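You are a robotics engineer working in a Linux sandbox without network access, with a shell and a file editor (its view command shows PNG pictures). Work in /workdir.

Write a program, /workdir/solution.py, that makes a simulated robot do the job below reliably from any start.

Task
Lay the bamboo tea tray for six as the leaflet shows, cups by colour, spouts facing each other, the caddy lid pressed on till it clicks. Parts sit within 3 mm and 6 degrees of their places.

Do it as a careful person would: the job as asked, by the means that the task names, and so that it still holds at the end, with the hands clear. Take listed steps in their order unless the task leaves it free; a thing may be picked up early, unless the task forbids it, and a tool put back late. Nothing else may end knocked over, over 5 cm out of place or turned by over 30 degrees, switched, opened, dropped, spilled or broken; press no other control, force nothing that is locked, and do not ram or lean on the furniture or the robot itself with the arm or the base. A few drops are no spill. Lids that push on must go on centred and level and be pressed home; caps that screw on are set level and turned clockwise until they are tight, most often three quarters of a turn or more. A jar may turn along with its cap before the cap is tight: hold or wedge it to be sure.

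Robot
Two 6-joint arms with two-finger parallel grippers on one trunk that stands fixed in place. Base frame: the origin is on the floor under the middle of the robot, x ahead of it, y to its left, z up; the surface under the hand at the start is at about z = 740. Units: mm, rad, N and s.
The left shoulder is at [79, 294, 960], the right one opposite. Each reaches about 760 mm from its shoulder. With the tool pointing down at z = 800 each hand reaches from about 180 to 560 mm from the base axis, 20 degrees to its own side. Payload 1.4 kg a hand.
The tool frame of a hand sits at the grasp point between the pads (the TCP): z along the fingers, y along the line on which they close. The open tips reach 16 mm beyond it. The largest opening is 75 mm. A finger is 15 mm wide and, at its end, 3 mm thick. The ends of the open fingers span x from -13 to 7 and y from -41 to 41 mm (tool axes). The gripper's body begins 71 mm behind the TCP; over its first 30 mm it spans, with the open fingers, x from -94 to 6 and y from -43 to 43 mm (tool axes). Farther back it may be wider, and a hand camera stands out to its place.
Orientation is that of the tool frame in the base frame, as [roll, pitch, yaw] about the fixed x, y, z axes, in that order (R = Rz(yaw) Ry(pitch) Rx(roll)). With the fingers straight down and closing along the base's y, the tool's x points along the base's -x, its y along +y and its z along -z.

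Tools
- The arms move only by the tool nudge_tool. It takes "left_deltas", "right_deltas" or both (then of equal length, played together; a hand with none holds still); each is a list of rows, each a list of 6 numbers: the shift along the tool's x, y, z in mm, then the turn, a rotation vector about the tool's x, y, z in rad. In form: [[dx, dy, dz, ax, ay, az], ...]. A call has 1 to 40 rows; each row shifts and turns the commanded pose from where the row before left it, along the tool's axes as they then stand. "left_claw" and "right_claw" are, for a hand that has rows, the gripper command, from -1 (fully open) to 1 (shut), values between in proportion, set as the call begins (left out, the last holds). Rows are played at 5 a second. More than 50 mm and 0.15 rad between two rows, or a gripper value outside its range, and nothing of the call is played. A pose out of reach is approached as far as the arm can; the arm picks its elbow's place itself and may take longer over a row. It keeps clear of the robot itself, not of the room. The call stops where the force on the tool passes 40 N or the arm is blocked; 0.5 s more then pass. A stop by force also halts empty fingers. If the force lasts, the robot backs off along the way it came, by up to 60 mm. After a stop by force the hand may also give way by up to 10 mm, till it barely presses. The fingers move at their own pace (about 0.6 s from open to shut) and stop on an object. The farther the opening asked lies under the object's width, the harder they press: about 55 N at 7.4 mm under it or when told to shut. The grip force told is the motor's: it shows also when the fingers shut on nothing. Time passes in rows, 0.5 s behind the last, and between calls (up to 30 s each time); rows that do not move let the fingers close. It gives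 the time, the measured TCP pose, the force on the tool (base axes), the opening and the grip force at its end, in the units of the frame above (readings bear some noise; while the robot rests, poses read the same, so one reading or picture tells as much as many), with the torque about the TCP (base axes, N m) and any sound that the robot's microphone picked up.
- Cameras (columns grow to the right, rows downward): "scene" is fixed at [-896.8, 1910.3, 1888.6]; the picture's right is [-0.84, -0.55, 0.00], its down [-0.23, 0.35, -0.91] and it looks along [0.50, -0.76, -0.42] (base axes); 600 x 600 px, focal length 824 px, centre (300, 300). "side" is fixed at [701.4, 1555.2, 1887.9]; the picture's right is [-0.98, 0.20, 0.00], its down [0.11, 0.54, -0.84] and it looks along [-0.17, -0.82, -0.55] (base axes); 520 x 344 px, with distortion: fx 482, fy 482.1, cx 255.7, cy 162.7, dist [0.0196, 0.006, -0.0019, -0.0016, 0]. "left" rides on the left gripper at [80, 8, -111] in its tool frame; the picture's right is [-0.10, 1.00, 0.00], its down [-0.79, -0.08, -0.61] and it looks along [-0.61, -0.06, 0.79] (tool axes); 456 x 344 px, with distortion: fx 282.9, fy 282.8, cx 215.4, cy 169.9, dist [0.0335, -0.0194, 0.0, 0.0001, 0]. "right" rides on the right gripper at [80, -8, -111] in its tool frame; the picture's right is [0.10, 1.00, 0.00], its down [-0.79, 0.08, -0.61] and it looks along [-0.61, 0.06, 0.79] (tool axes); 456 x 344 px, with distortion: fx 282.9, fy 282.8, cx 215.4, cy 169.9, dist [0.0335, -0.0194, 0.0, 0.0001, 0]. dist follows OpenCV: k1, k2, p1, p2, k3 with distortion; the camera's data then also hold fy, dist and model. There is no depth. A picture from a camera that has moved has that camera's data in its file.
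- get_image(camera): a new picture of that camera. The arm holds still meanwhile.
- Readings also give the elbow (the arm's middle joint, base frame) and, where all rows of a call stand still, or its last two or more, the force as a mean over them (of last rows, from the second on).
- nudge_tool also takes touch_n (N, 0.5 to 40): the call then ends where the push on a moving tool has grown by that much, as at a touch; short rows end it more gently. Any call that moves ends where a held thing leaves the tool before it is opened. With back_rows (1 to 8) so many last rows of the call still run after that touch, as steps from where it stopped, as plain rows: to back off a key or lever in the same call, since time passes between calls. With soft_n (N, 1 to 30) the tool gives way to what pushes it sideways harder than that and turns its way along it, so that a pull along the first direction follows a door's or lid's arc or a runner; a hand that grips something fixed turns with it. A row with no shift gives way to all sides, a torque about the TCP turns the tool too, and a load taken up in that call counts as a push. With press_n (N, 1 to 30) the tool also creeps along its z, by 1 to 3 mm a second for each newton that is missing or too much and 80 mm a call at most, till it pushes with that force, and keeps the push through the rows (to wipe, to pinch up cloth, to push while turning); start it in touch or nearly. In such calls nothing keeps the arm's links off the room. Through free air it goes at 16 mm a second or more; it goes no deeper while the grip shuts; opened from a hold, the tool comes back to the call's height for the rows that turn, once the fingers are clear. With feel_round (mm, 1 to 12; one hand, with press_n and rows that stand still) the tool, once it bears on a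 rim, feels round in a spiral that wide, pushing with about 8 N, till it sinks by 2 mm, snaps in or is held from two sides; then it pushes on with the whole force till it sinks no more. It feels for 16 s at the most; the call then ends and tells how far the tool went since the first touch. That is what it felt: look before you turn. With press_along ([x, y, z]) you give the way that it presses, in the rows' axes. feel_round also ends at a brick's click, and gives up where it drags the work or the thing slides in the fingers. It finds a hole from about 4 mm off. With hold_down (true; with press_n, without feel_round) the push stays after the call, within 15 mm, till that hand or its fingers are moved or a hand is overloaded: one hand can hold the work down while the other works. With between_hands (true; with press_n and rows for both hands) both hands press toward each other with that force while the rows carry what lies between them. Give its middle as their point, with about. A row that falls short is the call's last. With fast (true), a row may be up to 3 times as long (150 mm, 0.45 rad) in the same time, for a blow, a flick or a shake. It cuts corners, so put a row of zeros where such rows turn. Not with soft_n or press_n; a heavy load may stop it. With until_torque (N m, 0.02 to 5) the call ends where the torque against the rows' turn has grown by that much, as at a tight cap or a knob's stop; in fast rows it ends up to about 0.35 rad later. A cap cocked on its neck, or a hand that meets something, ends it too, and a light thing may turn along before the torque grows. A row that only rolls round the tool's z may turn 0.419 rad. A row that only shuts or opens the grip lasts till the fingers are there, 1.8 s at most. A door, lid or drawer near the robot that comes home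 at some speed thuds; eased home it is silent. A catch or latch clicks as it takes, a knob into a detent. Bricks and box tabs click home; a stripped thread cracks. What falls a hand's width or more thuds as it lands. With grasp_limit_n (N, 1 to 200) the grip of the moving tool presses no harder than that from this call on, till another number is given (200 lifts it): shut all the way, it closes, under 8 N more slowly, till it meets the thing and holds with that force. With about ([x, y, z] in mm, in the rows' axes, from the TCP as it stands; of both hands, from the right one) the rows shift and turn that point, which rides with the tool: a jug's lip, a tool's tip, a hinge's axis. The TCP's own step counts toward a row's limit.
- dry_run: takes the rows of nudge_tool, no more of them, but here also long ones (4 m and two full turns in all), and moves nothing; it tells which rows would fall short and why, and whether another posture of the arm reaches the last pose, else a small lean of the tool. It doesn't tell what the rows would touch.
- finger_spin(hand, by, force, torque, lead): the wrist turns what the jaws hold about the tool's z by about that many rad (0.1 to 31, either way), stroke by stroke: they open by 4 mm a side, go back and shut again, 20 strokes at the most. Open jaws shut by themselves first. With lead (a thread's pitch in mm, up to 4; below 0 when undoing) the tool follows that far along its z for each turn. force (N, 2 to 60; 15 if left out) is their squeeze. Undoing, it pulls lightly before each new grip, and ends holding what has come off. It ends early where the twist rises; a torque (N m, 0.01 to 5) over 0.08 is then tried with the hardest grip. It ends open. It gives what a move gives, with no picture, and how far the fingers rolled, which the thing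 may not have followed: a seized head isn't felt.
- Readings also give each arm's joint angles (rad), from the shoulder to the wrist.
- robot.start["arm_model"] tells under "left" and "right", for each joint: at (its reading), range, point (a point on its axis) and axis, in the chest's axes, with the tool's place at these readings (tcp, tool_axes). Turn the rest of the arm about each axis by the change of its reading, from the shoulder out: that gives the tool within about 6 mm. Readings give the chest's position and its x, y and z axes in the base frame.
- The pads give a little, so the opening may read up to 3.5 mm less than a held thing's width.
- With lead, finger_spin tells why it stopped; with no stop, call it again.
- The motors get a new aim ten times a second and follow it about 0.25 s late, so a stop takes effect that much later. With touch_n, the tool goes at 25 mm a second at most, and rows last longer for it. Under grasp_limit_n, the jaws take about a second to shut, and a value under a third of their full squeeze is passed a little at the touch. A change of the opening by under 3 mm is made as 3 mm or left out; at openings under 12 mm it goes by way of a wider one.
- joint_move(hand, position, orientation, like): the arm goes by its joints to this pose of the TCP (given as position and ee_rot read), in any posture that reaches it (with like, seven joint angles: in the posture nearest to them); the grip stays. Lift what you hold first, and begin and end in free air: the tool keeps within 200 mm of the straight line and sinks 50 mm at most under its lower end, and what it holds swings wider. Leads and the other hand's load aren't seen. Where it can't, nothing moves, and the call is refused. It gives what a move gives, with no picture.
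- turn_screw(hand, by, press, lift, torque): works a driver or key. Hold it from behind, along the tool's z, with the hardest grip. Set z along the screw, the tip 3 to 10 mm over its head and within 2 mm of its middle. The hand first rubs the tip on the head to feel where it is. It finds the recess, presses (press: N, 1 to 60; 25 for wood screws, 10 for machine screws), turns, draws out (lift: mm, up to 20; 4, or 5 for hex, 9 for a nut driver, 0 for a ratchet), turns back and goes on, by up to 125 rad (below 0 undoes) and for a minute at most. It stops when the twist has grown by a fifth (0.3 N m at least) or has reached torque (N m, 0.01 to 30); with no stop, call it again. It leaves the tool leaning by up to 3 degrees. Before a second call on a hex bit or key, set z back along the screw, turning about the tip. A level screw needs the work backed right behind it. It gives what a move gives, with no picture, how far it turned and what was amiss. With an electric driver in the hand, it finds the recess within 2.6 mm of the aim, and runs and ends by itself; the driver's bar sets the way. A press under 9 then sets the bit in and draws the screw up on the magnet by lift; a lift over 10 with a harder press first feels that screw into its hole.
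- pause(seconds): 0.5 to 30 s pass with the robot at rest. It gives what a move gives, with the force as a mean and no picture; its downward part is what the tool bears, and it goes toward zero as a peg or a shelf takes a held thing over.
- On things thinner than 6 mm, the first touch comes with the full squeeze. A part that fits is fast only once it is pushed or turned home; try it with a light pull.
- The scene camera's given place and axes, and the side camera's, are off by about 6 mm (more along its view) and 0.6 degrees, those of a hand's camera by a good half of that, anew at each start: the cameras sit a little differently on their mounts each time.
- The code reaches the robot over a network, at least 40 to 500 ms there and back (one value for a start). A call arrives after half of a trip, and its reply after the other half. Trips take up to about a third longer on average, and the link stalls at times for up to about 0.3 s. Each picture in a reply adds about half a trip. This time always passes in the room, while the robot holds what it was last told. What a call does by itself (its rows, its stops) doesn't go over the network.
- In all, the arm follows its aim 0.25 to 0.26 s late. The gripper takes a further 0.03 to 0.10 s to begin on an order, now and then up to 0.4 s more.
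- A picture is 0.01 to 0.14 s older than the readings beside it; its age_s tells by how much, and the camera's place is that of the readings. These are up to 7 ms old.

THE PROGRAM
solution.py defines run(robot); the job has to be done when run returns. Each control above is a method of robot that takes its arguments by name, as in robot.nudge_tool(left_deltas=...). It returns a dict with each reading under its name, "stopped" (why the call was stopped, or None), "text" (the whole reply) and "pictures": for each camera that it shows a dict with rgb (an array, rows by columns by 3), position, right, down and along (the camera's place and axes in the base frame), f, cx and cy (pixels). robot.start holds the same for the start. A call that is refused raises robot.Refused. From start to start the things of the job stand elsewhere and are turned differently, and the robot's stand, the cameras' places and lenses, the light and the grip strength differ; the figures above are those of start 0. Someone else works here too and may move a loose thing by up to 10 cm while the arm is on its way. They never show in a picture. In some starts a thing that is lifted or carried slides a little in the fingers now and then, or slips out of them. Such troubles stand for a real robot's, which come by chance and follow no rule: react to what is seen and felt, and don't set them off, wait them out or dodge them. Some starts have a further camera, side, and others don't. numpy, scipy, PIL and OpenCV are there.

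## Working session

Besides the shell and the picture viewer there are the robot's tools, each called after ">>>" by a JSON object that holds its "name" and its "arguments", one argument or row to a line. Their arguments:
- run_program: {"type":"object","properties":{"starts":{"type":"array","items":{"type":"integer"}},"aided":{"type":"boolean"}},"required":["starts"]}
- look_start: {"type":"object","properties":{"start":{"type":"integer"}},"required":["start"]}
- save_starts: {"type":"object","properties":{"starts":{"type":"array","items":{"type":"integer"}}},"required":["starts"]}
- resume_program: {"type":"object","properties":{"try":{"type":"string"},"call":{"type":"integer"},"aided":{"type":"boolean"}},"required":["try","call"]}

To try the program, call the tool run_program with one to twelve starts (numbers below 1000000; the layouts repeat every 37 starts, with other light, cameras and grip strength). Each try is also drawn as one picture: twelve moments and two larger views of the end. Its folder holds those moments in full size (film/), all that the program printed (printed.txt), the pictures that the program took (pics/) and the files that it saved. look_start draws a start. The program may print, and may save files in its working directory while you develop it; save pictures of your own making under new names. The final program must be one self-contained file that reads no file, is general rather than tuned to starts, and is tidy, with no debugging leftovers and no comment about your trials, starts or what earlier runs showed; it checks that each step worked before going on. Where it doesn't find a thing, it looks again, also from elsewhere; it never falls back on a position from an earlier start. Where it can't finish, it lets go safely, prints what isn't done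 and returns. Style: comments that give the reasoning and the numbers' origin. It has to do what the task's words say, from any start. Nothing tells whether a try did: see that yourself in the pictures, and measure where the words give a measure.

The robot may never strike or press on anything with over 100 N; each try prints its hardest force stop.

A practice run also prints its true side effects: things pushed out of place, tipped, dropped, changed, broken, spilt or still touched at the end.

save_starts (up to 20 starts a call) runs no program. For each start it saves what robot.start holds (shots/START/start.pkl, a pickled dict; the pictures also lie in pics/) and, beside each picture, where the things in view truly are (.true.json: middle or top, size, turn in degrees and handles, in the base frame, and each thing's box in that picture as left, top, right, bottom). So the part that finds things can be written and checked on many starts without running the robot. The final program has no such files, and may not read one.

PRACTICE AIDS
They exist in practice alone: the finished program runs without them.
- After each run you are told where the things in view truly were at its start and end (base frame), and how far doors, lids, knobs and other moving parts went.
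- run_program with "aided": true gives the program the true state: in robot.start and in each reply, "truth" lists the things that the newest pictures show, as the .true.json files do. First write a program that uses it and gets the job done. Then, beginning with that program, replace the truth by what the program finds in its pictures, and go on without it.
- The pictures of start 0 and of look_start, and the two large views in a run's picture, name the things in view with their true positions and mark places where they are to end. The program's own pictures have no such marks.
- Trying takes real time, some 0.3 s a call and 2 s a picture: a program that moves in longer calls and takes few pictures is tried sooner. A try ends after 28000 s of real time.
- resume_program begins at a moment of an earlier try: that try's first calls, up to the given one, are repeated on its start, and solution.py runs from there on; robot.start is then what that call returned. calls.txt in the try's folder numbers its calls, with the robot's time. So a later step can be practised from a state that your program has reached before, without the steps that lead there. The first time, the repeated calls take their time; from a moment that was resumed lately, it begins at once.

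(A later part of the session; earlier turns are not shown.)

```bash
cd /workdir; cat src/65_planning.py src/70_watching.py
```

```text
# ---------------------------------------------------------------------------
# Planning: which arm holds a part how, so that it can both take it and set it down.
# ---------------------------------------------------------------------------

# The jaws stay level, so the tilt at which a standing part is taken is the one at which it is set down.
TILTS = np.array([-0.3, -0.15, 0, 0.1, 0.2, 0.3, 0.4, 0.5, 0.6, 0.7, 0.78, 0.86, 0.94, 1.02, 1.1, 1.2])
HEADINGS = np.arange(48) * 2 * math.pi / 48  # counted from the part's own x
PLAY = 7.0  # room between each open finger and the part
HOVER = 45.0  # least height above a grasp from which the part is looked at
APPROACH = 15.0  # height above a seat's mouth at which a part is set straight
SAFE_LEVEL = TABLE + 125  # for the TCP: the tips are above the brush, and so above anything moved unseen
AWKWARD = 4.0  # above this cost, setting the part down on the way is considered
DEAD_END = 100.0  # the cost of a spot from which no way leads on
FALLEN = 0.3  # a part that leans more is taken across its axis and stood up

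# `grasp` is the tool's pose for taking the part and `heading` its heading for setting it down:
# in its seat, or else on `spot`, where it may be let go leaning ahead by `lean`.
Move = namedtuple("Move", "cost arm grasp heading spot lean", defaults=(None, None, None, None, 0.0))


def cheapest(moves):
    return min(moves, key=lambda move: move.cost, default=Move(np.inf))


def opening_for(kind):
    return min(OPENING, kind.width + 2 * PLAY)


def hover_for(kind):
    return max(HOVER, kind.shape.height - kind.tips + 15)


def grasp_pose(kind, there, heading, tilt):
    """The tool's pose for holding a part that stands `there`, with its axis through the middle of the pads."""
    ahead = np.interp(tilt, [-0.3, 0, 0.35], [-4, 1, 7])
    height = 16.6 * math.cos(tilt) + 5 * abs(math.sin(tilt)) - 5  # over the pads' middle, 5 above the fingertips
    middle = apply(there, UP * (kind.tips + 5)) + UP * height
    return tool_pose(middle - [ahead * math.cos(heading), ahead * math.sin(heading), 0], heading, tilt)


def grip_on(part):
    """The tool's pose in the frame of the part that it holds."""
    return inverse(part.pose(np.eye(4)))


def holding(part, there, heading, lean=0.0):
    """The tool's pose that has the held part standing `there`, or tipped ahead by `lean` and resting on that level."""
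    grip = grip_on(part)
    tool = upright(there[:3, 3], heading - heading_of(grip)) @ grip
    if lean:
        tool = about(apply(there, part.shape.middle), lean * tool[:3, 1]) @ tool
        tool = shifted(tool, (there[2, 3] - part.shape.lowest(part.pose(tool))) * UP)
    return tool


def obstacles(room, part, there, with_tubes=True):
    """What the hand has to keep clear of when it holds the part in this pose."""
    columns = room.columns(but=[part])
    # What the part sits in lies right under the fingertips by design.
    columns = columns[np.hypot(*(columns[:, :2] - there[:2, 3]).T) > 8]
    own = part.shape.columns(there)
    return np.vstack([columns, own[own[:, 3] < 7]]) if with_tubes and part.shape.tubes else columns


def tool_cost(room, arm, tool, kind, columns, depth=0.0):
    """How awkward it is to hold a part from this pose, `depth` down in a seat; infinite if it can't be done."""
    q = arm.joints(inverse(arm.footing()) @ tool)
    spare = min((q - JOINT_LOW).min(), (JOINT_HIGH - q).min())
    if spare < 0.02 or not arm.reaches(shifted(tool, max(hover_for(kind), depth + APPROACH) * UP)):
        return np.inf
    gap = room.clearance(arm, tool, opening_for(kind), columns, low=True)
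    # A tilted camera sees the table badly; a nearly straight elbow and a turned wrist steer badly.
    return (3 * (tilt_of(tool) - 0.1) ** 2 + 0.25 * q[5] ** 2 + 0.5 * q[4] ** 2
            + 10 * max(0, 0.45 - spare) ** 2 + 12 / gap ** 1.5) if gap > 1 else np.inf


def grasp_costs(room, arm, part, there, depth=0.0, with_tubes=True):
    """The cost of holding the part `there`, for each tilt and heading."""
    kind, columns, headings = KINDS[part.name], obstacles(room, part, there, with_tubes), HEADINGS + yaw_of(there)
    costs = np.array([[tool_cost(room, arm, grasp_pose(kind, there, heading, tilt), kind, columns, depth)
                       for heading in headings] for tilt in TILTS])
    # The fingers meet a part that leans toward one of them at different heights.
    return costs + 30 * (there[1, 2] * np.cos(headings) - there[0, 2] * np.sin(headings)) ** 2


def held_costs(room, part, there, depth=0.0, lean=0.0):
    """The same for a part that stays in the fingers as it is now, so that only the heading is free."""
    columns = obstacles(room, part, there, with_tubes=False)
    costs = [tool_cost(room, part.hand, holding(part, there, heading, lean), KINDS[part.name], columns, depth)
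             for heading in HEADINGS + yaw_of(there)]
    return np.tile(costs, (len(TILTS), 1))


def best_move(arm, part, pick_costs, put_costs, there):
    """The cheapest pair of grasps for bringing the part `there`; one with a spout is held alike at both ends."""
    if part.shape.tubes:
        i, j = np.unravel_index((pick_costs + put_costs).argmin(), pick_costs.shape)
        k = j
    else:
        i = (pick_costs.min(1) + put_costs.min(1)).argmin()
        j, k = pick_costs[i].argmin(), put_costs[i].argmin()
    grasp = grasp_pose(KINDS[part.name], part.pose(), HEADINGS[j] + yaw_of(part.pose()), TILTS[i])
    return Move(pick_costs[i, j] + put_costs[i, k], arm, grasp, HEADINGS[k] + yaw_of(there))


def free_spots(room, part, on_deck):
    """Bare places on the table, and if asked on the tray's deck, spread out, the roomiest first."""
    tray, columns = room.tray.pose(), room.columns(but=[part])
    grid = [upright([x, y, TABLE]) for x in range(220, 700, 20) for y in range(-420, 421, 20)]
    # The flat stretches of the deck between the recesses.
    grid += [upright(apply(tray, [x, y, Tray.DECK])) for x in (-46, 46) for y in (-56, 26) if on_deck]
    rooms = [((np.hypot(*(columns[:, :2] - spot[:2, 3]).T) - columns[:, 3]).min(), spot)
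             for spot in grid if room.bears(spot, part.shape.radius + 15)]
    spots = []
    for free, spot in sorted(rooms, key=lambda entry: -entry[0]):
        if free > part.shape.extent + 8 and all(flat_distance(spot, other) > 70 for other in spots):
            spots.append(spot)
    return spots


def by_way_of_spot(room, part, spots, pick_costs, put_costs, lean):
    """The first leg of the cheapest way by a spot where the part is set down and taken anew, by either arm.

    The costs are given for each arm. If no way leads on to the seat, any spot that can be reached is named."""
    ways = []
    for spot in spots:
        costs = {arm: grasp_costs(room, arm, part, spot, with_tubes=False) for arm in {*put_costs, *pick_costs}}
        down = {part.hand: held_costs(room, part, spot, lean=lean)} if part.hand else costs
        for turn in range(0, len(HEADINGS), 2) if part.shape.tubes else [0]:
            there = spot @ upright(ORIGIN, HEADINGS[turn])
            first = cheapest(best_move(arm, part, cost, np.roll(down[arm], -turn, axis=1), there)
                             for arm, cost in pick_costs.items())
            onward = cheapest(best_move(arm, part, np.roll(costs[arm], -turn, axis=1), cost, there)
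                              for arm, cost in put_costs.items())
            ways.append(first._replace(cost=first.cost + min(onward.cost, DEAD_END) + 1, spot=there, lean=lean))
    return cheapest(ways)


def leans_for(shape):
    """The leans at which a part may be let go: up to half of that at which it would fall over, or on its side."""
    rocking = [0.13, 0.26] if shape.profile[1, 0] > 0.25 * shape.height else []
    lying = [1.45] if shape.height > 1.4 * shape.radius else []
    return [0.0] + [sign * lean for lean in rocking + lying for sign in (1, -1)]


def righting_move(room, arms, part, there):
    """A grasp across the axis of a part that has fallen over, from which the wrist can stand it up.

    Where there is none, one is named for laying it down in a better direction."""
    kind, columns, moves = KINDS[part.name], obstacles(room, part, there), []
    bearing, floor = math.atan2(there[1, 2], there[0, 2]), part.shape.lowest(there)
    # Tipped up about the jaws' line, this frame is that of the standing part.
    tipped = pose(there[:3, 3], rot([0, 0, bearing]) @ rot([0, lean_of(there), 0]))
    for sense, tilt, lower in itertools.product((1, -1), np.arange(-0.8, 0.95, 0.075), {0, 15 * (kind.tips > 30)}):
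        held_tilt = wrap(tilt + sense * lean_of(there))
        # Near the table, the gripper's body bounds the tilt one way and the camera the other.
        lean = next((lean for lean in leans_for(part.shape) if -0.72 < wrap(held_tilt - lean) < 0.9), None)
        if lean is not None:
            tool = tipped @ grasp_pose(kind, pose(-lower * UP), 0 if sense > 0 else math.pi, held_tilt)
            lift = max(0, floor + 1.5 + 16.6 * math.cos(tilt) + 5 * abs(math.sin(tilt)) - tool[2, 3])
            tool = shifted(tool, lift * UP)
            extra = 6 * abs(lean) + 3 * (wrap(held_tilt - lean) - 0.2) ** 2 + lower / 15 + lift / 3
            moves += [Move(tool_cost(room, arm, tool, kind, columns) + extra, arm, tool) for arm in arms]
    return cheapest(moves)


def laying_move(room, part, spots, lean):
    """Where to lay the held part on its side so that it can be stood up from there."""
    arm, moves = part.hand, []
    for spot in [spot for spot in spots if spot[2, 3] == TABLE][:8]:
        costs = held_costs(room, part, spot, lean=lean)[0]
        for k in [k for k in range(0, len(HEADINGS), 3) if costs[k] < np.inf]:
            onward = righting_move(room, [arm], part, part.pose(holding(part, spot, HEADINGS[k], lean)))
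            moves.append(Move(costs[k] + min(onward.cost, DEAD_END), arm, None, HEADINGS[k], spot, lean))
    return cheapest(moves)


def raised(arm, tool, level):
    """The pose straight above this one at the level, or as near to it as the arm reaches."""
    for rise in np.arange(level - tool[2, 3], 0, -10):
        if arm.reaches(shifted(tool, rise * UP)):
            return shifted(tool, rise * UP)
    return tool


def route(room, arm, goal, width):
    """Joint readings for a way up, across and down to the goal that keeps 20 mm from everything if it can.

    A part is carried no higher than need be, and stays at that level over the goal for a look."""
    start, held, ways = arm.aim(), arm.holds, []
    columns, levels = room.columns(), SAFE_LEVEL + np.array([0, 25, 50])
    if held:
        columns = room.columns(berth=30)
        levels = TABLE + np.array([45, 60, 75, 90, 110, 130, 160]) + start[2, 3] - held.shape.lowest(held.pose(start))
    for level in [0] * (flat_distance(start, goal) < 30) + list(levels):
        ends = raised(arm, start, level), raised(arm, goal, level)
        first, last = (arm.reading_for(end) for end in ends)
        # An arch of the shoulder lifts the hand and draws it in, away from the wall and the leaflet.
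        for arch in (0.0, 0.2, 0.4):
            def at(share):
                lift = arch * math.sin(math.pi * share) * np.array([0, -1, 0, 1, 0, 0])
                return np.clip(first + share * (last - first) + lift, JOINT_LOW - 0.1, JOINT_HIGH + 0.05)

            tools = [arm.tool_at(at(share)) for share in np.linspace(0, 1, 21)]
            gaps = np.array([room.clearance(arm, tool, width, columns, held=held) for tool in tools])
            length = sum(max(np.linalg.norm(b[:3, 3] - a[:3, 3]), 320 * np.linalg.norm(turn_of(a[:3, :3].T @ b[:3, :3])))
                         for a, b in zip(tools, tools[1:]))
            climb = 2 * max(tool[2, 3] for tool in tools) - start[2, 3] - goal[2, 3]
            ways.append(((np.maximum(20 - gaps, 0) ** 2).sum() + 0.05 * length + (0.25 if held else 0.05) * climb,
                         tools, ends, [at(share) for share in paced(length, 38)]))
    _, tools, ends, across = min(ways, key=lambda way: way[0])
    columns = room.columns()
    if min(room.clearance(arm, tool, width, columns, held=held) for tool in tools[1:]) < -5:
        raise Trouble("there is no free way")
    up = arm.line(start, ends[0], 30) if ends[0] is not start else []
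    down = arm.line(ends[1], goal, 30) if ends[1] is not goal and not held else []
    return up + across + down


# ---------------------------------------------------------------------------
# Keeping track: the first survey, a look before each step, and the search for what has gone.
# ---------------------------------------------------------------------------

# Views for the left arm (place, heading, tilt, opening), mirrored for the right one. The first show the
# tray from differing postures, the others the table beside it; shut fingers hide other strips than open ones.
SURVEY = [((300, 140, 965), -0.55, 0.05, 75), ((340, -30, 900), -0.25, 0.3, 75), ((440, 130, 920), -1.3, 0.1, 75),
          ((520, 190, 915), 0.9, 0.2, 13), ((480, 290, 920), 0.0, 0.25, 13), ((320, 320, 970), 0.0, 0.05, 13),
          ((310, 190, 960), 1.25, 0.0, 13), ((430, 370, 930), 0.0, 0.1, 75), ((250, 370, 950), 0.0, -0.1, 75)]
# Places whose wide views cover the table, in the order of a round.
ROUND = [(x, y * sign, TABLE) for sign in (1, -1) for x, y in
         ((300, 200), (300, 420), (480, 440), (650, 400), (620, 200), (450, 220), (450 + 150 * sign, 0))]
# Ways to look at a place, the best first: the hand's tilt, and by what factor it then stands farther off.
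OUTLOOKS = (0.2, 1), (0, 1), (0.45, 1.1), (0.55, 1.45), (0.7, 1.8), (-0.25, 1)
CLOSE, WIDE = 260.0, 370.0  # distances of the camera; even from close by the fingertips are above all things
# The arms work lower down than they were calibrated, where their model errs by some mm more.
AT_WORK = Picture.SLACK * [1, 1, 1, 1.5, 1.5, 1.5, 30, 15, 15]


def viewpoints(room, arm, place, distance):
    """Poses from which this hand sees a place, straight on and from both sides, each with a rank (0 is best)."""
    bearing, columns, found = math.atan2(*(place - arm.base)[1::-1]), room.columns(), []
    # The line of sight passes short of the fingertips, or of what they hold.
    slant, distance = (0.24, distance + 60) if arm.holds else (0.44, distance)
    eye = distance * np.array([math.sin(slant), 0, -math.cos(slant)])
    for heading in (bearing, bearing + 0.8, bearing - 0.8):
        for rank, (tilt, farther) in enumerate(OUTLOOKS):
            tool = tool_pose(place, heading, tilt) @ pose(farther * eye - arm.told_mount[:3, 3])
            if arm.reaches(tool) and room.clearance(arm, tool, OPENING, columns, held=arm.holds) > 15:
                found.append((rank + 2 * bool(arm.holds), tool))
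                break
    return found


class Watcher:
    """Knows where everything is, and moves the hands about among it."""

    def __init__(self, robot):
        self.robot, self.arms = robot, [Arm(robot, "left"), Arm(robot, "right")]
        self.room = None
        self.lost = []  # parts that have gone and are yet to be searched for: their names and last places

    def picture(self, arm):
        return Picture(arm, self.robot.get_image(camera=arm.name)["pictures"][arm.name])

    def survey(self):
        """Calibrate both arms and find the tray and the parts; False if the pictures don't agree."""
        self.room, pictures, trays = None, [], []
        views = {arm: [self.picture(arm)] for arm in self.arms}
        self.arms[1].glide(self.arms[1].park)
        for arm in self.arms:
            for (x, y, z), heading, tilt, width in SURVEY:
                arm.glide(tool_pose([x, y * arm.sign, z], heading * arm.sign, tilt), claw=claw_for(width))
                views[arm].append(self.picture(arm))
            arm.glide(arm.park)
            calibrate_mount(arm, views[arm])
            trays.append(calibrate_joints(arm, views[arm]))
            pictures += views[arm]
        if any(seen is None for seen in trays) or flat_distance(*trays) > 25:
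            return False
        # Each arm's errors are bent until it sees the tray midway between the two findings.
        common = upright((trays[0][:3, 3] + trays[1][:3, 3]) / 2, yaw_of(blend(*trays, 0.5)))
        tray = Thing("tray", Tray())
        for arm, seen in zip(self.arms, trays):
            tray.put(seen, (0.1, 0.1, 0.1, 0.0005, 0.0005, 0.0005))
            offset = inverse(seen) @ common
            tray.error.mean = np.concatenate([offset[:3, 3], turn_of(offset[:3, :3])])
            fit(views[arm], [tray], [tray.error, arm.joint_error] + [one.slack for one in views[arm]], (6, 6, 4, 3))
            calibrate_colour(arm, views[arm], tray)
        tray.put(common, TRAY_SPREAD)
        self.room = Room(tray)
        self.adjust(pictures, FINE)
        # A tray that was moved meanwhile leaves some pictures at odds with the rest.
        if any(total > 100 and found < PRESENT * total for found, total in (support([one], tray) for one in pictures)):
            return False
        self.room.measure(pictures)
        for _ in range(2):
            if self.find_missing(pictures):
                self.adjust(pictures, COARSE[2:])
        for thing in self.room.things:
            if not thing.tray:
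                thing.put(thing.pose(), TRAY_SEEN if thing is tray else SEEN)
        self.lost = [(name, None) for name, count in self.missing().items() for _ in range(count)]
        return True

    def adjust(self, pictures, reaches):
        """Fit all things and both arms' errors to all pictures at once."""
        things = self.room.things
        unknowns = [thing.error for thing in things] + [picture.slack for picture in pictures]
        unknowns += [error for arm in self.arms for error in (arm.joint_error, arm.mount_error)]
        fit(pictures, things, unknowns, reaches, things, fingers=True)

    def missing(self):
        counts = {name: kind.count - len(self.room.named(name)) for name, kind in KINDS.items()}
        return {name: count for name, count in counts.items() if count}

    def brush_places(self):
        """Little of the brush differs from the table in colour, so it is looked for in its stand first."""
        return [shifted(stand.pose(), 5 * UP) for stand in self.room.named("brush stand") if "brush" in self.missing()]

    def find_missing(self, pictures):
        """Add the missing parts that these pictures show standing on the table, and return them."""
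        room, known = self.room, len(self.room.things)
        wanted = {name: count for name, count in self.missing().items() if name != "brush"}
        room.things += find_parts(pictures, wanted, room) if wanted else []
        for place in self.brush_places():
            brush = Thing("brush", BRUSH, place, (1.5, 1.5, 0.5, 0.04, 0.04, 0.1))
            views = best_views(pictures, brush, room.things)
            fit(views, [brush], [brush.error], FINE, room.things)
            if borne_out(views, brush, room.things) > 0.3:
                room.things.append(brush)
        return room.things[known:]

    def look(self, arm, focus=None):
        """Take a picture and bring up to date where the hand is, how it holds its part, and all in view.

        Only the `focus` is followed if it has moved by more than a few mm; other things are then put in doubt."""
        picture, scene, tray, held = self.picture(arm), self.room.things, self.room.tray, arm.holds
        slack, verdicts = picture.slack, {}
        slack.value, slack.spread = arm.local_error.copy(), AT_WORK
        if held:
            verdicts[held] = borne_out([picture], held, scene) > SURE or refit_held(picture, held, scene)
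        in_view = [thing for thing in scene if not thing.hand and len(picture.outline(thing, scene)[0]) >= 12]
        fit([picture], in_view, [slack], COARSE[1:], scene)
        if np.linalg.norm((picture.tool() - arm.tool())[:3, 3]) > 9:  # more than the arm errs by: a thing has moved
            slack.value = arm.local_error.copy()
        if focus:
            spread = np.maximum(focus.error.spread, ON_TABLE if lean_of(focus.pose()) < FALLEN else 0)
            verdicts[focus] = refit([picture], focus, scene, spread, [pose()] + [pose(6 * way) for way in circle(4)])
        in_view = [thing for thing in in_view + [held] if thing and verdicts.get(thing, True)]
        before = {thing: thing.error.value.copy() for thing in in_view}
        fit([picture], in_view, [slack] + [thing.error for thing in in_view], FINE, scene)
        arm.local_error = slack.value
        for thing in in_view:
            found, total = support([picture], thing, scene)
            near = np.linalg.norm(picture.camera()[:3, 3] - thing.pose()[:3, 3]) < 400 or thing is tray
            if found < ABSENT * total:
                thing.error.value = before[thing]
            if (near and total >= 40 and not ABSENT * total < found < PRESENT * total
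                    and thing.false_alarms < 3 and thing.name != "holder"):
                verdicts.setdefault(thing, found > PRESENT * total)
        tray.doubted = not verdicts.pop(tray, not tray.doubted)
        for thing, there in verdicts.items():
            if not (thing.tray and tray.doubted):
                thing.doubted = not there
        return picture

    def check(self, arm, focus=None, base=None):
        """Look, and break off the step if something is not where it was.

        With a part in the hand, only that part, the tray and the `base` that it is to go on matter."""
        self.look(arm, focus)
        if arm.holds and arm.holds.doubted:
            arm.grip(0)
            self.went(arm, True)
        for thing in (arm.holds, self.room.tray, base) if arm.holds else self.room.things:
            if thing and thing.doubted:
                raise Trouble("the " + thing.name + " is not where it was")

    def travel(self, arm, goal, width=None):
        """Park the other arm and move this one to a pose, setting the opening of its empty fingers."""
        for other in self.arms:
            if other is not arm and flat_distance(other.tool(), other.park) > 25:
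                self.drive(other, other.park)
        self.drive(arm, goal, width)

    def drive(self, arm, goal, width=None):
        if flat_distance(arm.tool(), goal) > 60:
            arm.local_error = np.zeros(9)  # it held for the old posture only
        options = {} if width is None or arm.holds else {"claw": claw_for(width)}
        width = max(arm.width, width) if options else arm.width
        self.went(arm, arm.steer(route(self.room, arm, goal, width), **options))

    def went(self, arm, completed):
        """Check a move: that the part is still in the fingers, and that nothing stopped the arm."""
        part = arm.holds
        if part and not completed:
            arm.grip(0)  # gives empty fingers the time to shut
        if part and arm.width < KINDS[part.name].width / 3:
            there = part.pose()
            fall = max(part.shape.lowest(there) - self.room.top_under(there[:3, 3]), 0)
            self.room.settle(part, shifted(there, -fall * UP), LET_GO)
            arm.holds, part.doubted = None, True
            raise Trouble("the " + part.name + " slipped out of the fingers")
        if not completed:
            raise Trouble("the " + arm.name + " arm was stopped")

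    def views_of(self, place, distance, count=1):
        """Look at a place from up to three sides, with the hand that sees it best."""
        place = np.maximum(place, [-np.inf, -np.inf, TABLE + 25])
        options = {arm: viewpoints(self.room, arm, place, distance)[:count] for arm in self.arms}
        arm = max(self.arms, key=lambda arm: (sum(10 - rank for rank, _ in options[arm]), arm.sign * place[1]))
        pictures = []
        for _, tool in options[arm]:
            self.travel(arm, tool, OPENING)
            pictures.append(self.look(arm))
        return pictures

    def relocate_tray(self):
        """Find the tray anew; what lies on it has gone along."""
        tray, before = self.room.tray, self.room.tray.pose()
        for offset in np.vstack([ORIGIN, 80 * circle(4)]):
            for picture in self.views_of(before[:3, 3] + offset, WIDE):
                picture.slack.value, picture.arm.local_error = np.zeros(9), np.zeros(9)
                guesses = [pose()] + [inverse(tray.pose()) @ guess for guess in tray_guesses(picture, 3)]
                if refit([picture], tray, self.room.things, TRAY_SPREAD, guesses):
                    tray.false_alarms += flat_distance(before, tray.pose()) < 5
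                    tray.doubted = False
                    return
        raise Trouble("the tray can't be found")

    def examine(self, part):
        """Look at a part from three sides and note how it stands or lies; False if it isn't there."""
        room, known, before = self.room, self.room.things, part.pose()
        room.things = [thing for thing in known if thing is not part]
        try:
            pictures = self.views_of(apply(before, part.shape.middle), CLOSE, 3)
            if room.tray.doubted:
                raise Trouble("the tray is not where it was")
        except Trouble:
            room.things = known
            raise
        if (not pictures or not locate(pictures, part, room)
                or any(np.linalg.norm((other.pose() - part.pose())[:3, 3]) < 8 for other in room.named(part.name))):
            return False
        there, spread = part.pose(), LYING
        for level in (TABLE, TABLE + Tray.FLOOR, TABLE + Tray.DECK):
            if abs(there[2, 3] - level) < 2.9 and lean_of(there) * part.shape.ball < 2.5:
                there, spread = upright([*apply(there, part.shape.middle)[:2], level], yaw_of(there)), SEEN
        room.settle(part, there, spread)
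        room.things.append(part)
        part.doubted = False
        part.false_alarms += np.linalg.norm((there - before)[:3, 3]) < 3
        return True

    def search(self, name, last_place=None):
        """Look for a missing part, round its last place first and then all over the table; True if it is found."""
        room, kind, pictures, tried = self.room, KINDS[name], [], []
        if name == "brush" and any(self.examine(Thing(name, BRUSH, place, LET_GO)) for place in self.brush_places()):
            return True
        places = ROUND if last_place is None else [*last_place + 90 * circle(4), *ROUND]
        for number, place in enumerate(places, 1):
            pictures += self.views_of(place, WIDE)
            for score, point in sightings(pictures, name, room, room.area())[:5] if pictures else []:
                # Faint traces of the colour are followed up only when nothing better has turned up.
                if (score > 0.3 or number == len(places)) and all(math.dist(point[:2], one) > 30 for one in tried):
                    tried.append(point[:2])
                    guess = resting_poses(kind, point, room.floor_under(point))[0]
                    if self.examine(Thing(name, kind.shape, guess, LET_GO)):
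                        return True
        return False

    def clear_doubts(self):
        """Find out about all that is in doubt, from the bottom up, and then search for what has gone."""
        room = self.room
        for _ in range(30):
            doubted = [thing for thing in room.standing() if thing.doubted]
            if room.tray.doubted:
                self.relocate_tray()
            elif doubted:
                part = min(doubted, key=lambda thing: thing.pose()[2, 3])
                last_place = part.pose()[:3, 3]
                if not self.examine(part):
                    self.lost.append((part.name, last_place))
            elif self.lost:
                if self.lost[-1][0] in self.missing():
                    self.search(*self.lost[-1])
                self.lost.pop()
            else:
                return
```

```bash
cd /workdir; cat src/80_handling.py src/90_job.py
```

```text
# ---------------------------------------------------------------------------
# Handling: taking a part, setting it down or into its seat, pressing the caddy's lid home.
# ---------------------------------------------------------------------------

SQUEEZE = 35  # N; ample for the heaviest part, and still gentle to the thin ones
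OVERSHOOT = 2.0  # a part is lowered this much too far, which the soft arm turns into under 1 N
HOP_HEIGHT = 4.5  # over a seat's mouth; the arm scatters by 1.2 mm in height
NEAR_ENOUGH = 2.4  # the task's 3 mm, less what a picture may err by
FINGERTIPS = np.array([2.0, 0.0, 16.6])


class Seat:
    """Where a part belongs: a place on the tray, or a height in the part of the seat `under` it.

    The part goes in by `depth` and has `play` to each side."""

    def __init__(self, tray, name, place, depth, play, under=None, yaw=0.0):
        self.tray, self.name, self.rest, self.under = tray, name, upright(place, yaw), under
        self.depth, self.play = depth, play
        self.part, self.tries = None, 0

    def base(self):
        return self.under and self.under.part

    def nominal(self):
        return (self.under.nominal() if self.under else self.tray.pose()) @ self.rest

    def pose(self):
        return self.base().pose() @ self.rest if self.base() else self.nominal()

    def askew(self, part):
        """By how much a part with a spout is turned from its direction."""
        return abs(yaw_of(inverse(self.nominal()) @ part.pose())) if part.shape.tubes else 0.0

    def takes(self, part, leniency=1.0):
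        """Whether the part is down in this seat, within the task's 3 mm and 6 degrees."""
        there, place = part.pose(), self.pose()
        errors = [flat_distance(there, place) / 2.8, abs(there[2, 3] - place[2, 3]) / min(self.depth / 2, 3.5),
                  lean_of(there) / 0.11, self.askew(part) / 0.09]
        return part.name == self.name and not part.hand and max(errors) < leniency

    def blocked_by(self, part):
        """Whether this part lies in the seat or too close to it."""
        place, columns = self.pose(), part.shape.columns(part.pose())
        apart = np.hypot(*(columns[:, :2] - place[:2, 3]).T) - columns[:, 3] - KINDS[self.name].shape.radius
        return bool(((apart < 12) & (columns[:, 2] > place[2, 3])).any())

    def aim(self, misses, heading):
        """How far off the seat's middle, as the pictures show it, to aim the part's foot.

        At first only by enough that errors don't add up in a stack. After `misses`, at which the part met the rim,
        it is where the part is likeliest to enter: pictures err more along the camera's heading than across it."""
        if not misses:
            back = (self.nominal() - self.pose())[:3, 3] * [1, 1, 0]
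            length = np.linalg.norm(back) + 1e-9
            return back / length * np.clip(length + self.play - NEAR_ENOUGH, 0, self.play) / 2
        errors = np.mgrid[-3:3.1:0.3, -3:3.1:0.3, :1].reshape(3, -1).T
        places = errors @ rot([0, 0, heading]).T

        def enters(offset, blur):
            return 1 / (1 + np.exp((np.hypot(*(places - offset).T[:2]) - self.play) / blur))

        odds = (1 + ((errors / [0.7, 0.4, 1]) ** 2).sum(1) / 4) ** -3
        for miss in misses:
            odds *= 1.02 - enters(miss, 0.15)
        return max(places, key=lambda place: odds @ enters(place, 0.3))


class Handler(Watcher):
    def __init__(self, robot):
        super().__init__(robot)
        self.failed = []  # (part, move) of moves that have not worked

    def give_up(self, part, move, reason):
        """A part in doubt is looked at closely, or else set down and taken anew."""
        self.failed.append((part, move))
        part.doubted = True
        raise Trouble(reason)

    @contextlib.contextmanager
    def then_rising(self, arm):
        """However the work down there ends, the hand goes straight up from it, slowly at first."""
        try:
            yield
        finally:
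            start = arm.aim()
            top = raised(arm, start, start[2, 3] + HOVER)
            self.went(arm, arm.steer([arm.reading_for(blend(start, top, share))
                                      for share in (0.05, 0.14, 0.3, 0.52, 0.78, 0.95, 1)]))

    def home_in(self, arm, point, place):
        """Bring a point of the tool frame to a place in free air, as the readings tell it."""
        for _ in range(3):
            self.went(arm, arm.hop(point, place))
            if math.dist(apply(arm.tool(), point)[:2], place[:2]) < 1.5:
                break

    def lower(self, arm, point, level, stride=4.0):
        """Lower a point of the tool frame to a level for as long as it follows; returns its height over that.

        The force readings are too rough to tell a touch. The command gets at most
        `stride` ahead of the point instead, which presses with a third of a newton for each mm."""
        height, lag = apply(arm.tool(), point)[2] - level, 0.0
        while height > 0.8 and lag < 0.68 * stride:
            drop = min(stride - lag, max(0.75 * height, min(height, 3)))
            self.went(arm, arm.step(point, -drop))
            sunk = height - (apply(arm.tool(), point)[2] - level)
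            height, lag = height - sunk, drop - sunk + lag * (sunk < 0.7 * drop)
        return height

    def pick(self, part, move):
        arm, kind, planned = move.arm, KINDS[part.name], part.pose()
        pads = (kind.tips + 5) * UP
        self.travel(arm, raised(arm, move.grasp, move.grasp[2, 3] + hover_for(kind)), opening_for(kind))
        self.check(arm, part)
        shift = apply(part.pose(), pads) - apply(planned, pads)
        if np.linalg.norm(shift) > 6 or (part.shape.tubes and abs(yaw_of(inverse(planned) @ part.pose())) > 0.12):
            raise Trouble("the " + part.name + " has been moved")
        grasp = shifted(move.grasp, shift)
        clear = part.shape.columns(part.pose())[:, 2].max() + 3 - apply(grasp, FINGERTIPS)[2]
        with self.then_rising(arm):
            self.home_in(arm, ORIGIN, grasp[:3, 3] + clear * UP)
            if self.lower(arm, ORIGIN, grasp[2, 3], 12) > 4:
                self.give_up(part, move, "a finger has met something")
            arm.grip(0, grasp_limit_n=SQUEEZE)
            if abs(arm.width - kind.width) > 6:
                arm.grip(opening_for(kind))
                self.give_up(part, move, "the fingers have missed the " + part.name)
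            # Shutting has centred the part between the pads and laid it along them.
            tool, there = arm.tool(), part.pose()
            across, axis, middle = tool[:3, 1], there[:3, 2], apply(there, pads)
            there = about(middle, (axis @ across) * np.cross(across, axis)) @ there
            part.move(shifted(there, ((tool[:3, 3] - middle) @ across) * across), IN_HAND, hand=arm)
            arm.holds, part.false_alarms = part, 0

    def approach(self, arm, tool, height):
        """Glide to a height above this pose, unless the way the part now sits in the fingers rules it out."""
        part, above = arm.holds, shifted(tool, height * UP)
        columns = obstacles(self.room, part, part.pose(tool), with_tubes=False)
        if (not arm.reaches(tool, -0.04) or not arm.reaches(above, -0.04)
                or self.room.clearance(arm, shifted(tool, 2 * UP), arm.width, columns, low=True) < 0):
            raise Trouble("the " + part.name + " has shifted in the fingers")
        self.went(arm, arm.glide(above, 15))

    def let_go(self, arm):
        part, arm.holds = arm.holds, None
        self.room.settle(part, part.pose(), LET_GO)
        arm.grip(min(OPENING, arm.width + 12))

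    def verify(self, arm, part, place, play):
        """Look whether a part stands at its place, and put it in doubt if not.

        One picture hardly tells how far off a slim part is, so the test is whether
        it shows the part at the place about as well as in the pose that fits best."""
        picture = self.look(arm, part)
        scene, lean = [thing for thing in self.room.things if thing is not part], 0.005 * part.shape.height / part.shape.radius
        standing = Thing(part.name, part.shape, upright(place, yaw_of(part.pose())), (play / 2, play / 2, 0.8, lean, lean, 0.03))
        fit([picture], [standing], [standing.error], (6,) + FINE, scene)
        part.doubted |= borne_out([picture], standing, scene) < 0.8 * borne_out([picture], part, scene)
        if not part.doubted:
            self.room.settle(part, standing.pose(), SEEN)

    def set_down(self, part, move):
        """Set the held part down on a free spot; by feel alone if it isn't clear how it sits in the fingers."""
        arm = move.arm
        self.travel(arm, shifted(holding(part, move.spot, move.heading, move.lean), APPROACH * UP))
        self.look(arm)
        if self.room.tray.doubted:
            raise Trouble("the tray is not where it was")
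        tool, doubt = holding(part, move.spot, move.heading, move.lean), 20 * part.doubted
        self.approach(arm, tool, APPROACH + doubt)
        with self.then_rising(arm):
            if self.lower(arm, ORIGIN, tool[2, 3] - OVERSHOOT) > OVERSHOOT + 6 + doubt:
                self.give_up(part, move, "something is in the way of the " + part.name)
            self.let_go(arm)
        if move.lean or doubt:
            part.doubted = True
        else:
            self.verify(arm, part, [*part.pose()[:2, 3], move.spot[2, 3]], 6)
            there = part.pose()
            part.doubted |= abs(there[2, 3] - move.spot[2, 3]) > 3
            self.room.settle(part, upright([*there[:2, 3], move.spot[2, 3]], yaw_of(there)), SEEN)

    def line_up(self, arm, seat, heading, aim):
        """Hop until a picture shows the held part straight and just over the seat's mouth."""
        part = arm.holds
        for attempt in range(12):
            mouth, patience = shifted(seat.pose(), aim + seat.depth * UP), 1 + attempt / 8
            height = part.pose()[2, 3] - mouth[2, 3]
            straight = max(lean_of(part.pose()) / 0.025, seat.askew(part) / 0.035) < patience
            if attempt and height > HOP_HEIGHT + 7:
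                self.lost += [(name, mouth[:3, 3]) for name in self.missing()]
                raise Trouble("something is in the way of the " + part.name)
            if attempt and straight and flat_distance(part.pose(), mouth) < max(0.6, 0.45 * seat.play) + 0.1 * (attempt - 1):
                break
            if part.shape.tubes:
                heading = yaw_of(seat.nominal()) + heading_of(grip_on(part))
            if not straight or height > APPROACH:
                self.approach(arm, holding(part, shifted(seat.pose(), aim), heading), seat.depth + APPROACH)
                self.check(arm, base=seat.base())
            self.went(arm, arm.hop(arm.foot(), seat.pose()[:3, 3] + aim + (seat.depth + HOP_HEIGHT) * UP))
            self.check(arm, base=seat.base())

    def insert(self, part, move, seat):
        """Lower the held part into its seat and let go; where it meets the rim, it is lifted and aimed anew."""
        arm, misses = move.arm, []
        down = min(seat.depth / 2, 7)  # in a deep seat the fingertips may meet the rim a little sooner
        self.travel(arm, shifted(holding(part, seat.pose(), move.heading), (seat.depth + APPROACH) * UP))
        self.check(arm, base=seat.base())
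        with self.then_rising(arm):
            for attempt in range(7):
                self.line_up(arm, seat, move.heading, seat.aim(misses, move.heading))
                level = seat.pose()[2, 3] - OVERSHOOT
                if down < self.lower(arm, arm.foot(), level) - OVERSHOOT < seat.depth - 4:
                    self.lower(arm, arm.foot(), level, 10)  # it is well inside, and only rubs
                self.check(arm, base=seat.base())
                offset = (part.pose() - seat.pose())[:3, 3]
                if offset[2] > down:
                    misses.append(offset)
                elif seat.askew(part) < 0.06 and flat_distance(part.pose(), seat.nominal()) < NEAR_ENOUGH + 0.25 * attempt:
                    self.let_go(arm)
                    break
                self.went(arm, arm.step(arm.foot(), seat.depth + 10 - offset[2]))
            else:
                self.give_up(part, move, "the " + part.name + " does not go into its seat")
        self.verify(arm, part, seat.pose()[:3, 3], seat.play)
        part.doubted |= not seat.takes(part)

    def press(self, seat):
        """Push on the lid's middle with the shut fingertips, step by step harder; True if it has clicked."""
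        lid, clicked = seat.part, False
        costs = {arm: grasp_costs(self.room, arm, lid, lid.pose()) for arm in self.arms}
        move = cheapest(best_move(arm, lid, cost, cost, lid.pose()) for arm, cost in costs.items())
        arm = move.arm

        def top(height):
            return apply(lid.pose(), lid.shape.height * UP) + height * UP

        self.travel(arm, pose(top(30), move.grasp[:3, :3]) @ pose(-FINGERTIPS), 0)
        self.check(arm, lid)
        with self.then_rising(arm):
            self.home_in(arm, FINGERTIPS, top(6))
            self.lower(arm, FINGERTIPS, top(-3)[2])
            for force in range(4, 37, 4):  # push fits take up to 30 N, and the robot stops at 40
                completed = arm.push(FINGERTIPS, force)
                home = clicked  # one step after the click, the lid is surely home
                clicked = clicked or "snap" in arm.heard or "click" in arm.heard
                if home or not completed:
                    break
            if completed:
                arm.push(FINGERTIPS, force / 2)
                arm.push(FINGERTIPS, 0)
        lid.doubted = not clicked
        return clicked


# ---------------------------------------------------------------------------
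# The job, in the leaflet's order.
# ---------------------------------------------------------------------------

LID_TRAVEL = 1.5  # the caddy's lid rests this much higher until it has clicked
TRIES = 14  # moves for the sake of one seat before it is passed over
SETBACKS = 40  # troubles in all before the job is given up


def leaflet_seats(tray):
    """The seats in the order of the steps. Heights, depths and plays follow from the parts' shapes."""
    seat, sunk = functools.partial(Seat, tray), Tray.DECK - Tray.FLOOR
    recesses = [(x, y, Tray.FLOOR) for x, y, _ in Tray.RECESSES]
    teapot = seat("teapot", recesses[0], sunk, 2.2)
    infuser = seat("infuser", 19.5 * UP, 42.4, 2.0, teapot)
    teapot_lid = seat("teapot lid", 36.9 * UP, 7.4, 2.1, infuser)
    pitcher = seat("pitcher", recesses[1], sunk, 1.9, yaw=math.pi)  # its spout faces the teapot's
    strainer = seat("strainer", 49 * UP, 9, 2.0, pitcher)
    caddy = seat("caddy", recesses[2], sunk, 1.45)
    caddy_lid = seat("caddy lid", (54 + LID_TRAVEL) * UP, 9.8 - LID_TRAVEL, 1.0, caddy)
    brush = seat("brush", (*Tray.HOLDER, Tray.FLOOR), 21.1, 0.85)
    stands = [seat("stand", recess, sunk, 1.75) for recess in recesses[3:]]
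    colours = "green", "white", "blue", "blue", "green", "white"  # the middle row, then the near one, from the left
    cups = [seat(colour + " cup", 11.2 * UP, 4.8, 2.3, stand) for colour, stand in zip(colours, stands)]
    return [teapot, infuser, teapot_lid, pitcher, strainer, caddy, caddy_lid, brush, *stands, *cups]


class Job(Handler):
    def __init__(self, robot):
        super().__init__(robot)
        self.seats, self.clicked, self.setbacks = [], False, 0

    def loose_parts(self):
        """The parts that are not in a seat yet; the brush's stand is no part of the set and stays where it is."""
        seated = [seat.part for seat in self.seats]
        return [thing for thing in self.room.things[2:] if thing not in seated and thing.name != "brush stand"]

    def pick_costs(self, part):
        """For each arm, the costs of taking the part; one that is held stays in that grasp."""
        if part.hand:
            costs = np.full((len(TILTS), len(HEADINGS)), np.inf)
            costs[:, np.cos(HEADINGS - heading_of(grip_on(part))).argmax()] = 0
            return {part.hand: costs}
        costs = {arm: grasp_costs(self.room, arm, part, part.pose()) for arm in self.arms}
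        for move in [move for other, move in self.failed if other is part and move.grasp is not None]:
            costs[move.arm] += 1.5 * (np.cos(HEADINGS + yaw_of(part.pose()) - heading_of(move.grasp)) > 0.9)
        return costs

    def put_costs(self, seat):
        part = Thing(seat.name, KINDS[seat.name].shape)
        return {arm: grasp_costs(self.room, arm, part, seat.pose(), seat.depth) for arm in self.arms}

    def choose(self, seat):
        """A part for this seat, such that the other seats of its kind can be served too; None if there is none."""
        parts = [part for part in self.loose_parts() if part.name == seat.name]
        parts = [part for part in parts if part.tray] or parts
        if len(parts) < 2:
            return next(iter(parts), None)
        others = [other for other in self.seats if other.name == seat.name and not other.part and other is not seat]
        seats, costs = [seat] + others[:len(parts) - 1], {}
        puts = {one: self.put_costs(one) for one in seats}
        for part in parts:
            picks = self.pick_costs(part) if lean_of(part.pose()) < FALLEN else {}
            for one in seats:
                move = cheapest(best_move(arm, part, cost, puts[one][arm], one.pose()) for arm, cost in picks.items())
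                costs[part, one] = min(move.cost, 2 * AWKWARD) * (1.01 if one is seat else 1)  # the awkward ones last
        return min(itertools.permutations(parts, len(seats)), key=lambda order: sum(map(costs.get, zip(order, seats))))[0]

    def plan(self, part, seat=None):
        """The next move for bringing a part to a seat, or only out of the way; its cost is infinite if there is none."""
        room = self.room
        if not part.hand and lean_of(part.pose()) > FALLEN:
            return righting_move(room, self.arms, part, part.pose())
        picks, puts, move = self.pick_costs(part), self.put_costs(seat) if seat else {}, Move(np.inf)
        if seat and not part.doubted:
            direct = {part.hand: held_costs(room, part, seat.pose(), seat.depth)} if part.hand else puts
            move = cheapest(best_move(arm, part, cost, direct[arm], seat.pose()) for arm, cost in picks.items())
        if move.cost > AWKWARD:
            spots = [spot for spot in free_spots(room, part, on_deck=bool(seat))
                     if all(old.spot is None or flat_distance(spot, old.spot) > 50 for _, old in self.failed)]
            for lean in leans_for(part.shape) if part.hand and move.cost == np.inf else [0.0]:
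                move = cheapest([move, laying_move(room, part, spots, lean) if abs(lean) > 1
                                 else by_way_of_spot(room, part, spots, picks, puts, lean)])
                if move.cost < np.inf:
                    break
        return Move(np.inf) if seat and not part.hand and move.cost > DEAD_END else move

    def serve(self, seat):
        """Make one move for this seat's sake; False if there is none to make."""
        loose = self.loose_parts()
        blockers = [part for part in loose if not part.hand and seat.blocked_by(part)]
        part = next((part for part in loose if part.hand), None)
        if not part:
            part = blockers[0] if blockers else self.choose(seat)
            if not part:
                return seat.name in self.missing() and self.search(seat.name)
            # Whatever lies on it comes off first.
            part = max((other for other in loose if overlap(other, part)),
                       key=lambda other: apply(other.pose(), other.shape.middle)[2])
        move = self.plan(part, seat if part.name == seat.name and set(blockers) <= {part} else None)
        if move.cost == np.inf:
            return False
        if not part.hand:
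            self.pick(part, move)
        if move.spot is not None:
            self.set_down(part, move)
        elif move.heading is not None:
            self.insert(part, move, seat)
        return True

    def take_stock(self):
        """Clear up all doubts, and note which seats are filled."""
        self.clear_doubts()
        for seat in self.seats:
            supported = seat.base() or not seat.under
            if seat.part and not (supported and seat.part in self.room.things and seat.takes(seat.part, 1.25)):
                seat.part = None
                self.clicked &= seat.name != "caddy lid"
            for part in self.loose_parts() if supported and not seat.part else []:
                if seat.takes(part):
                    seat.part, there = part, part.pose()
                    self.room.settle(part, shifted(there, (seat.pose() - there)[2, 3] * UP), SEEN)

    def undone(self):
        return [seat for seat in self.seats if not seat.part or (seat.name == "caddy lid" and not self.clicked)]

    def work(self):
        """Fill the seats in their order, looking and planning anew after anything that goes wrong."""
        for seat in self.seats:
            seat.tries = 0
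        while self.setbacks < SETBACKS:
            try:
                self.take_stock()
                seats = [seat for seat in self.undone() if seat.tries < TRIES and (seat.base() or not seat.under)]
                if not seats:
                    return
                seat = seats[0]
                seat.tries += 1
                if seat.part and not any(arm.holds for arm in self.arms):
                    self.close_caddy(seat)
                elif not self.serve(seat):
                    seat.tries = TRIES
            except Trouble as trouble:
                self.setbacks += 1
                print(f"Trying again, as {trouble}.")

    def close_caddy(self, seat):
        seat.tries += 3
        self.clicked = self.press(seat)
        if self.clicked:
            self.room.settle(seat.part, shifted(seat.part.pose(), -LID_TRAVEL * UP), SEEN)

    def empty_hands(self):
        """Set down what a hand still holds: on a free spot, or failing that on whatever is under it."""
        for arm in self.arms:
            for _ in range(3):
                with contextlib.suppress(Trouble):
                    if arm.holds and (move := self.plan(arm.holds)).cost < np.inf:
                        self.set_down(arm.holds, move)
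            if arm.holds:
                with contextlib.suppress(Trouble), self.then_rising(arm):
                    arm.holds.doubted = True
                    self.lower(arm, arm.foot(), TABLE - OVERSHOOT, 8)
                    self.let_go(arm)

    def inspect(self):
        """Look the tray over, quarter by quarter."""
        for x, y in ((-80, 70), (-60, -60), (60, -60), (80, 70)):
            self.views_of(apply(self.room.tray.pose(), [x, y, 45]), CLOSE)
        self.take_stock()

    def do(self):
        if not any(self.survey() for _ in range(3)):
            print("Not done: the tray was not found.")
            return
        self.seats = leaflet_seats(self.room.tray)
        for _ in range(3):
            self.work()
            self.empty_hands()
            with contextlib.suppress(Trouble):
                self.inspect()
            if not self.undone():
                break
        for arm in self.arms:
            with contextlib.suppress(Trouble):
                self.drive(arm, arm.park)
        undone = ["the click of the " * bool(seat.part) + seat.name for seat in self.undone()]
        print("Not done: " + ", ".join(undone) + "." if undone else "The tray is laid.")


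def run(robot):
    Job(robot).do()
```

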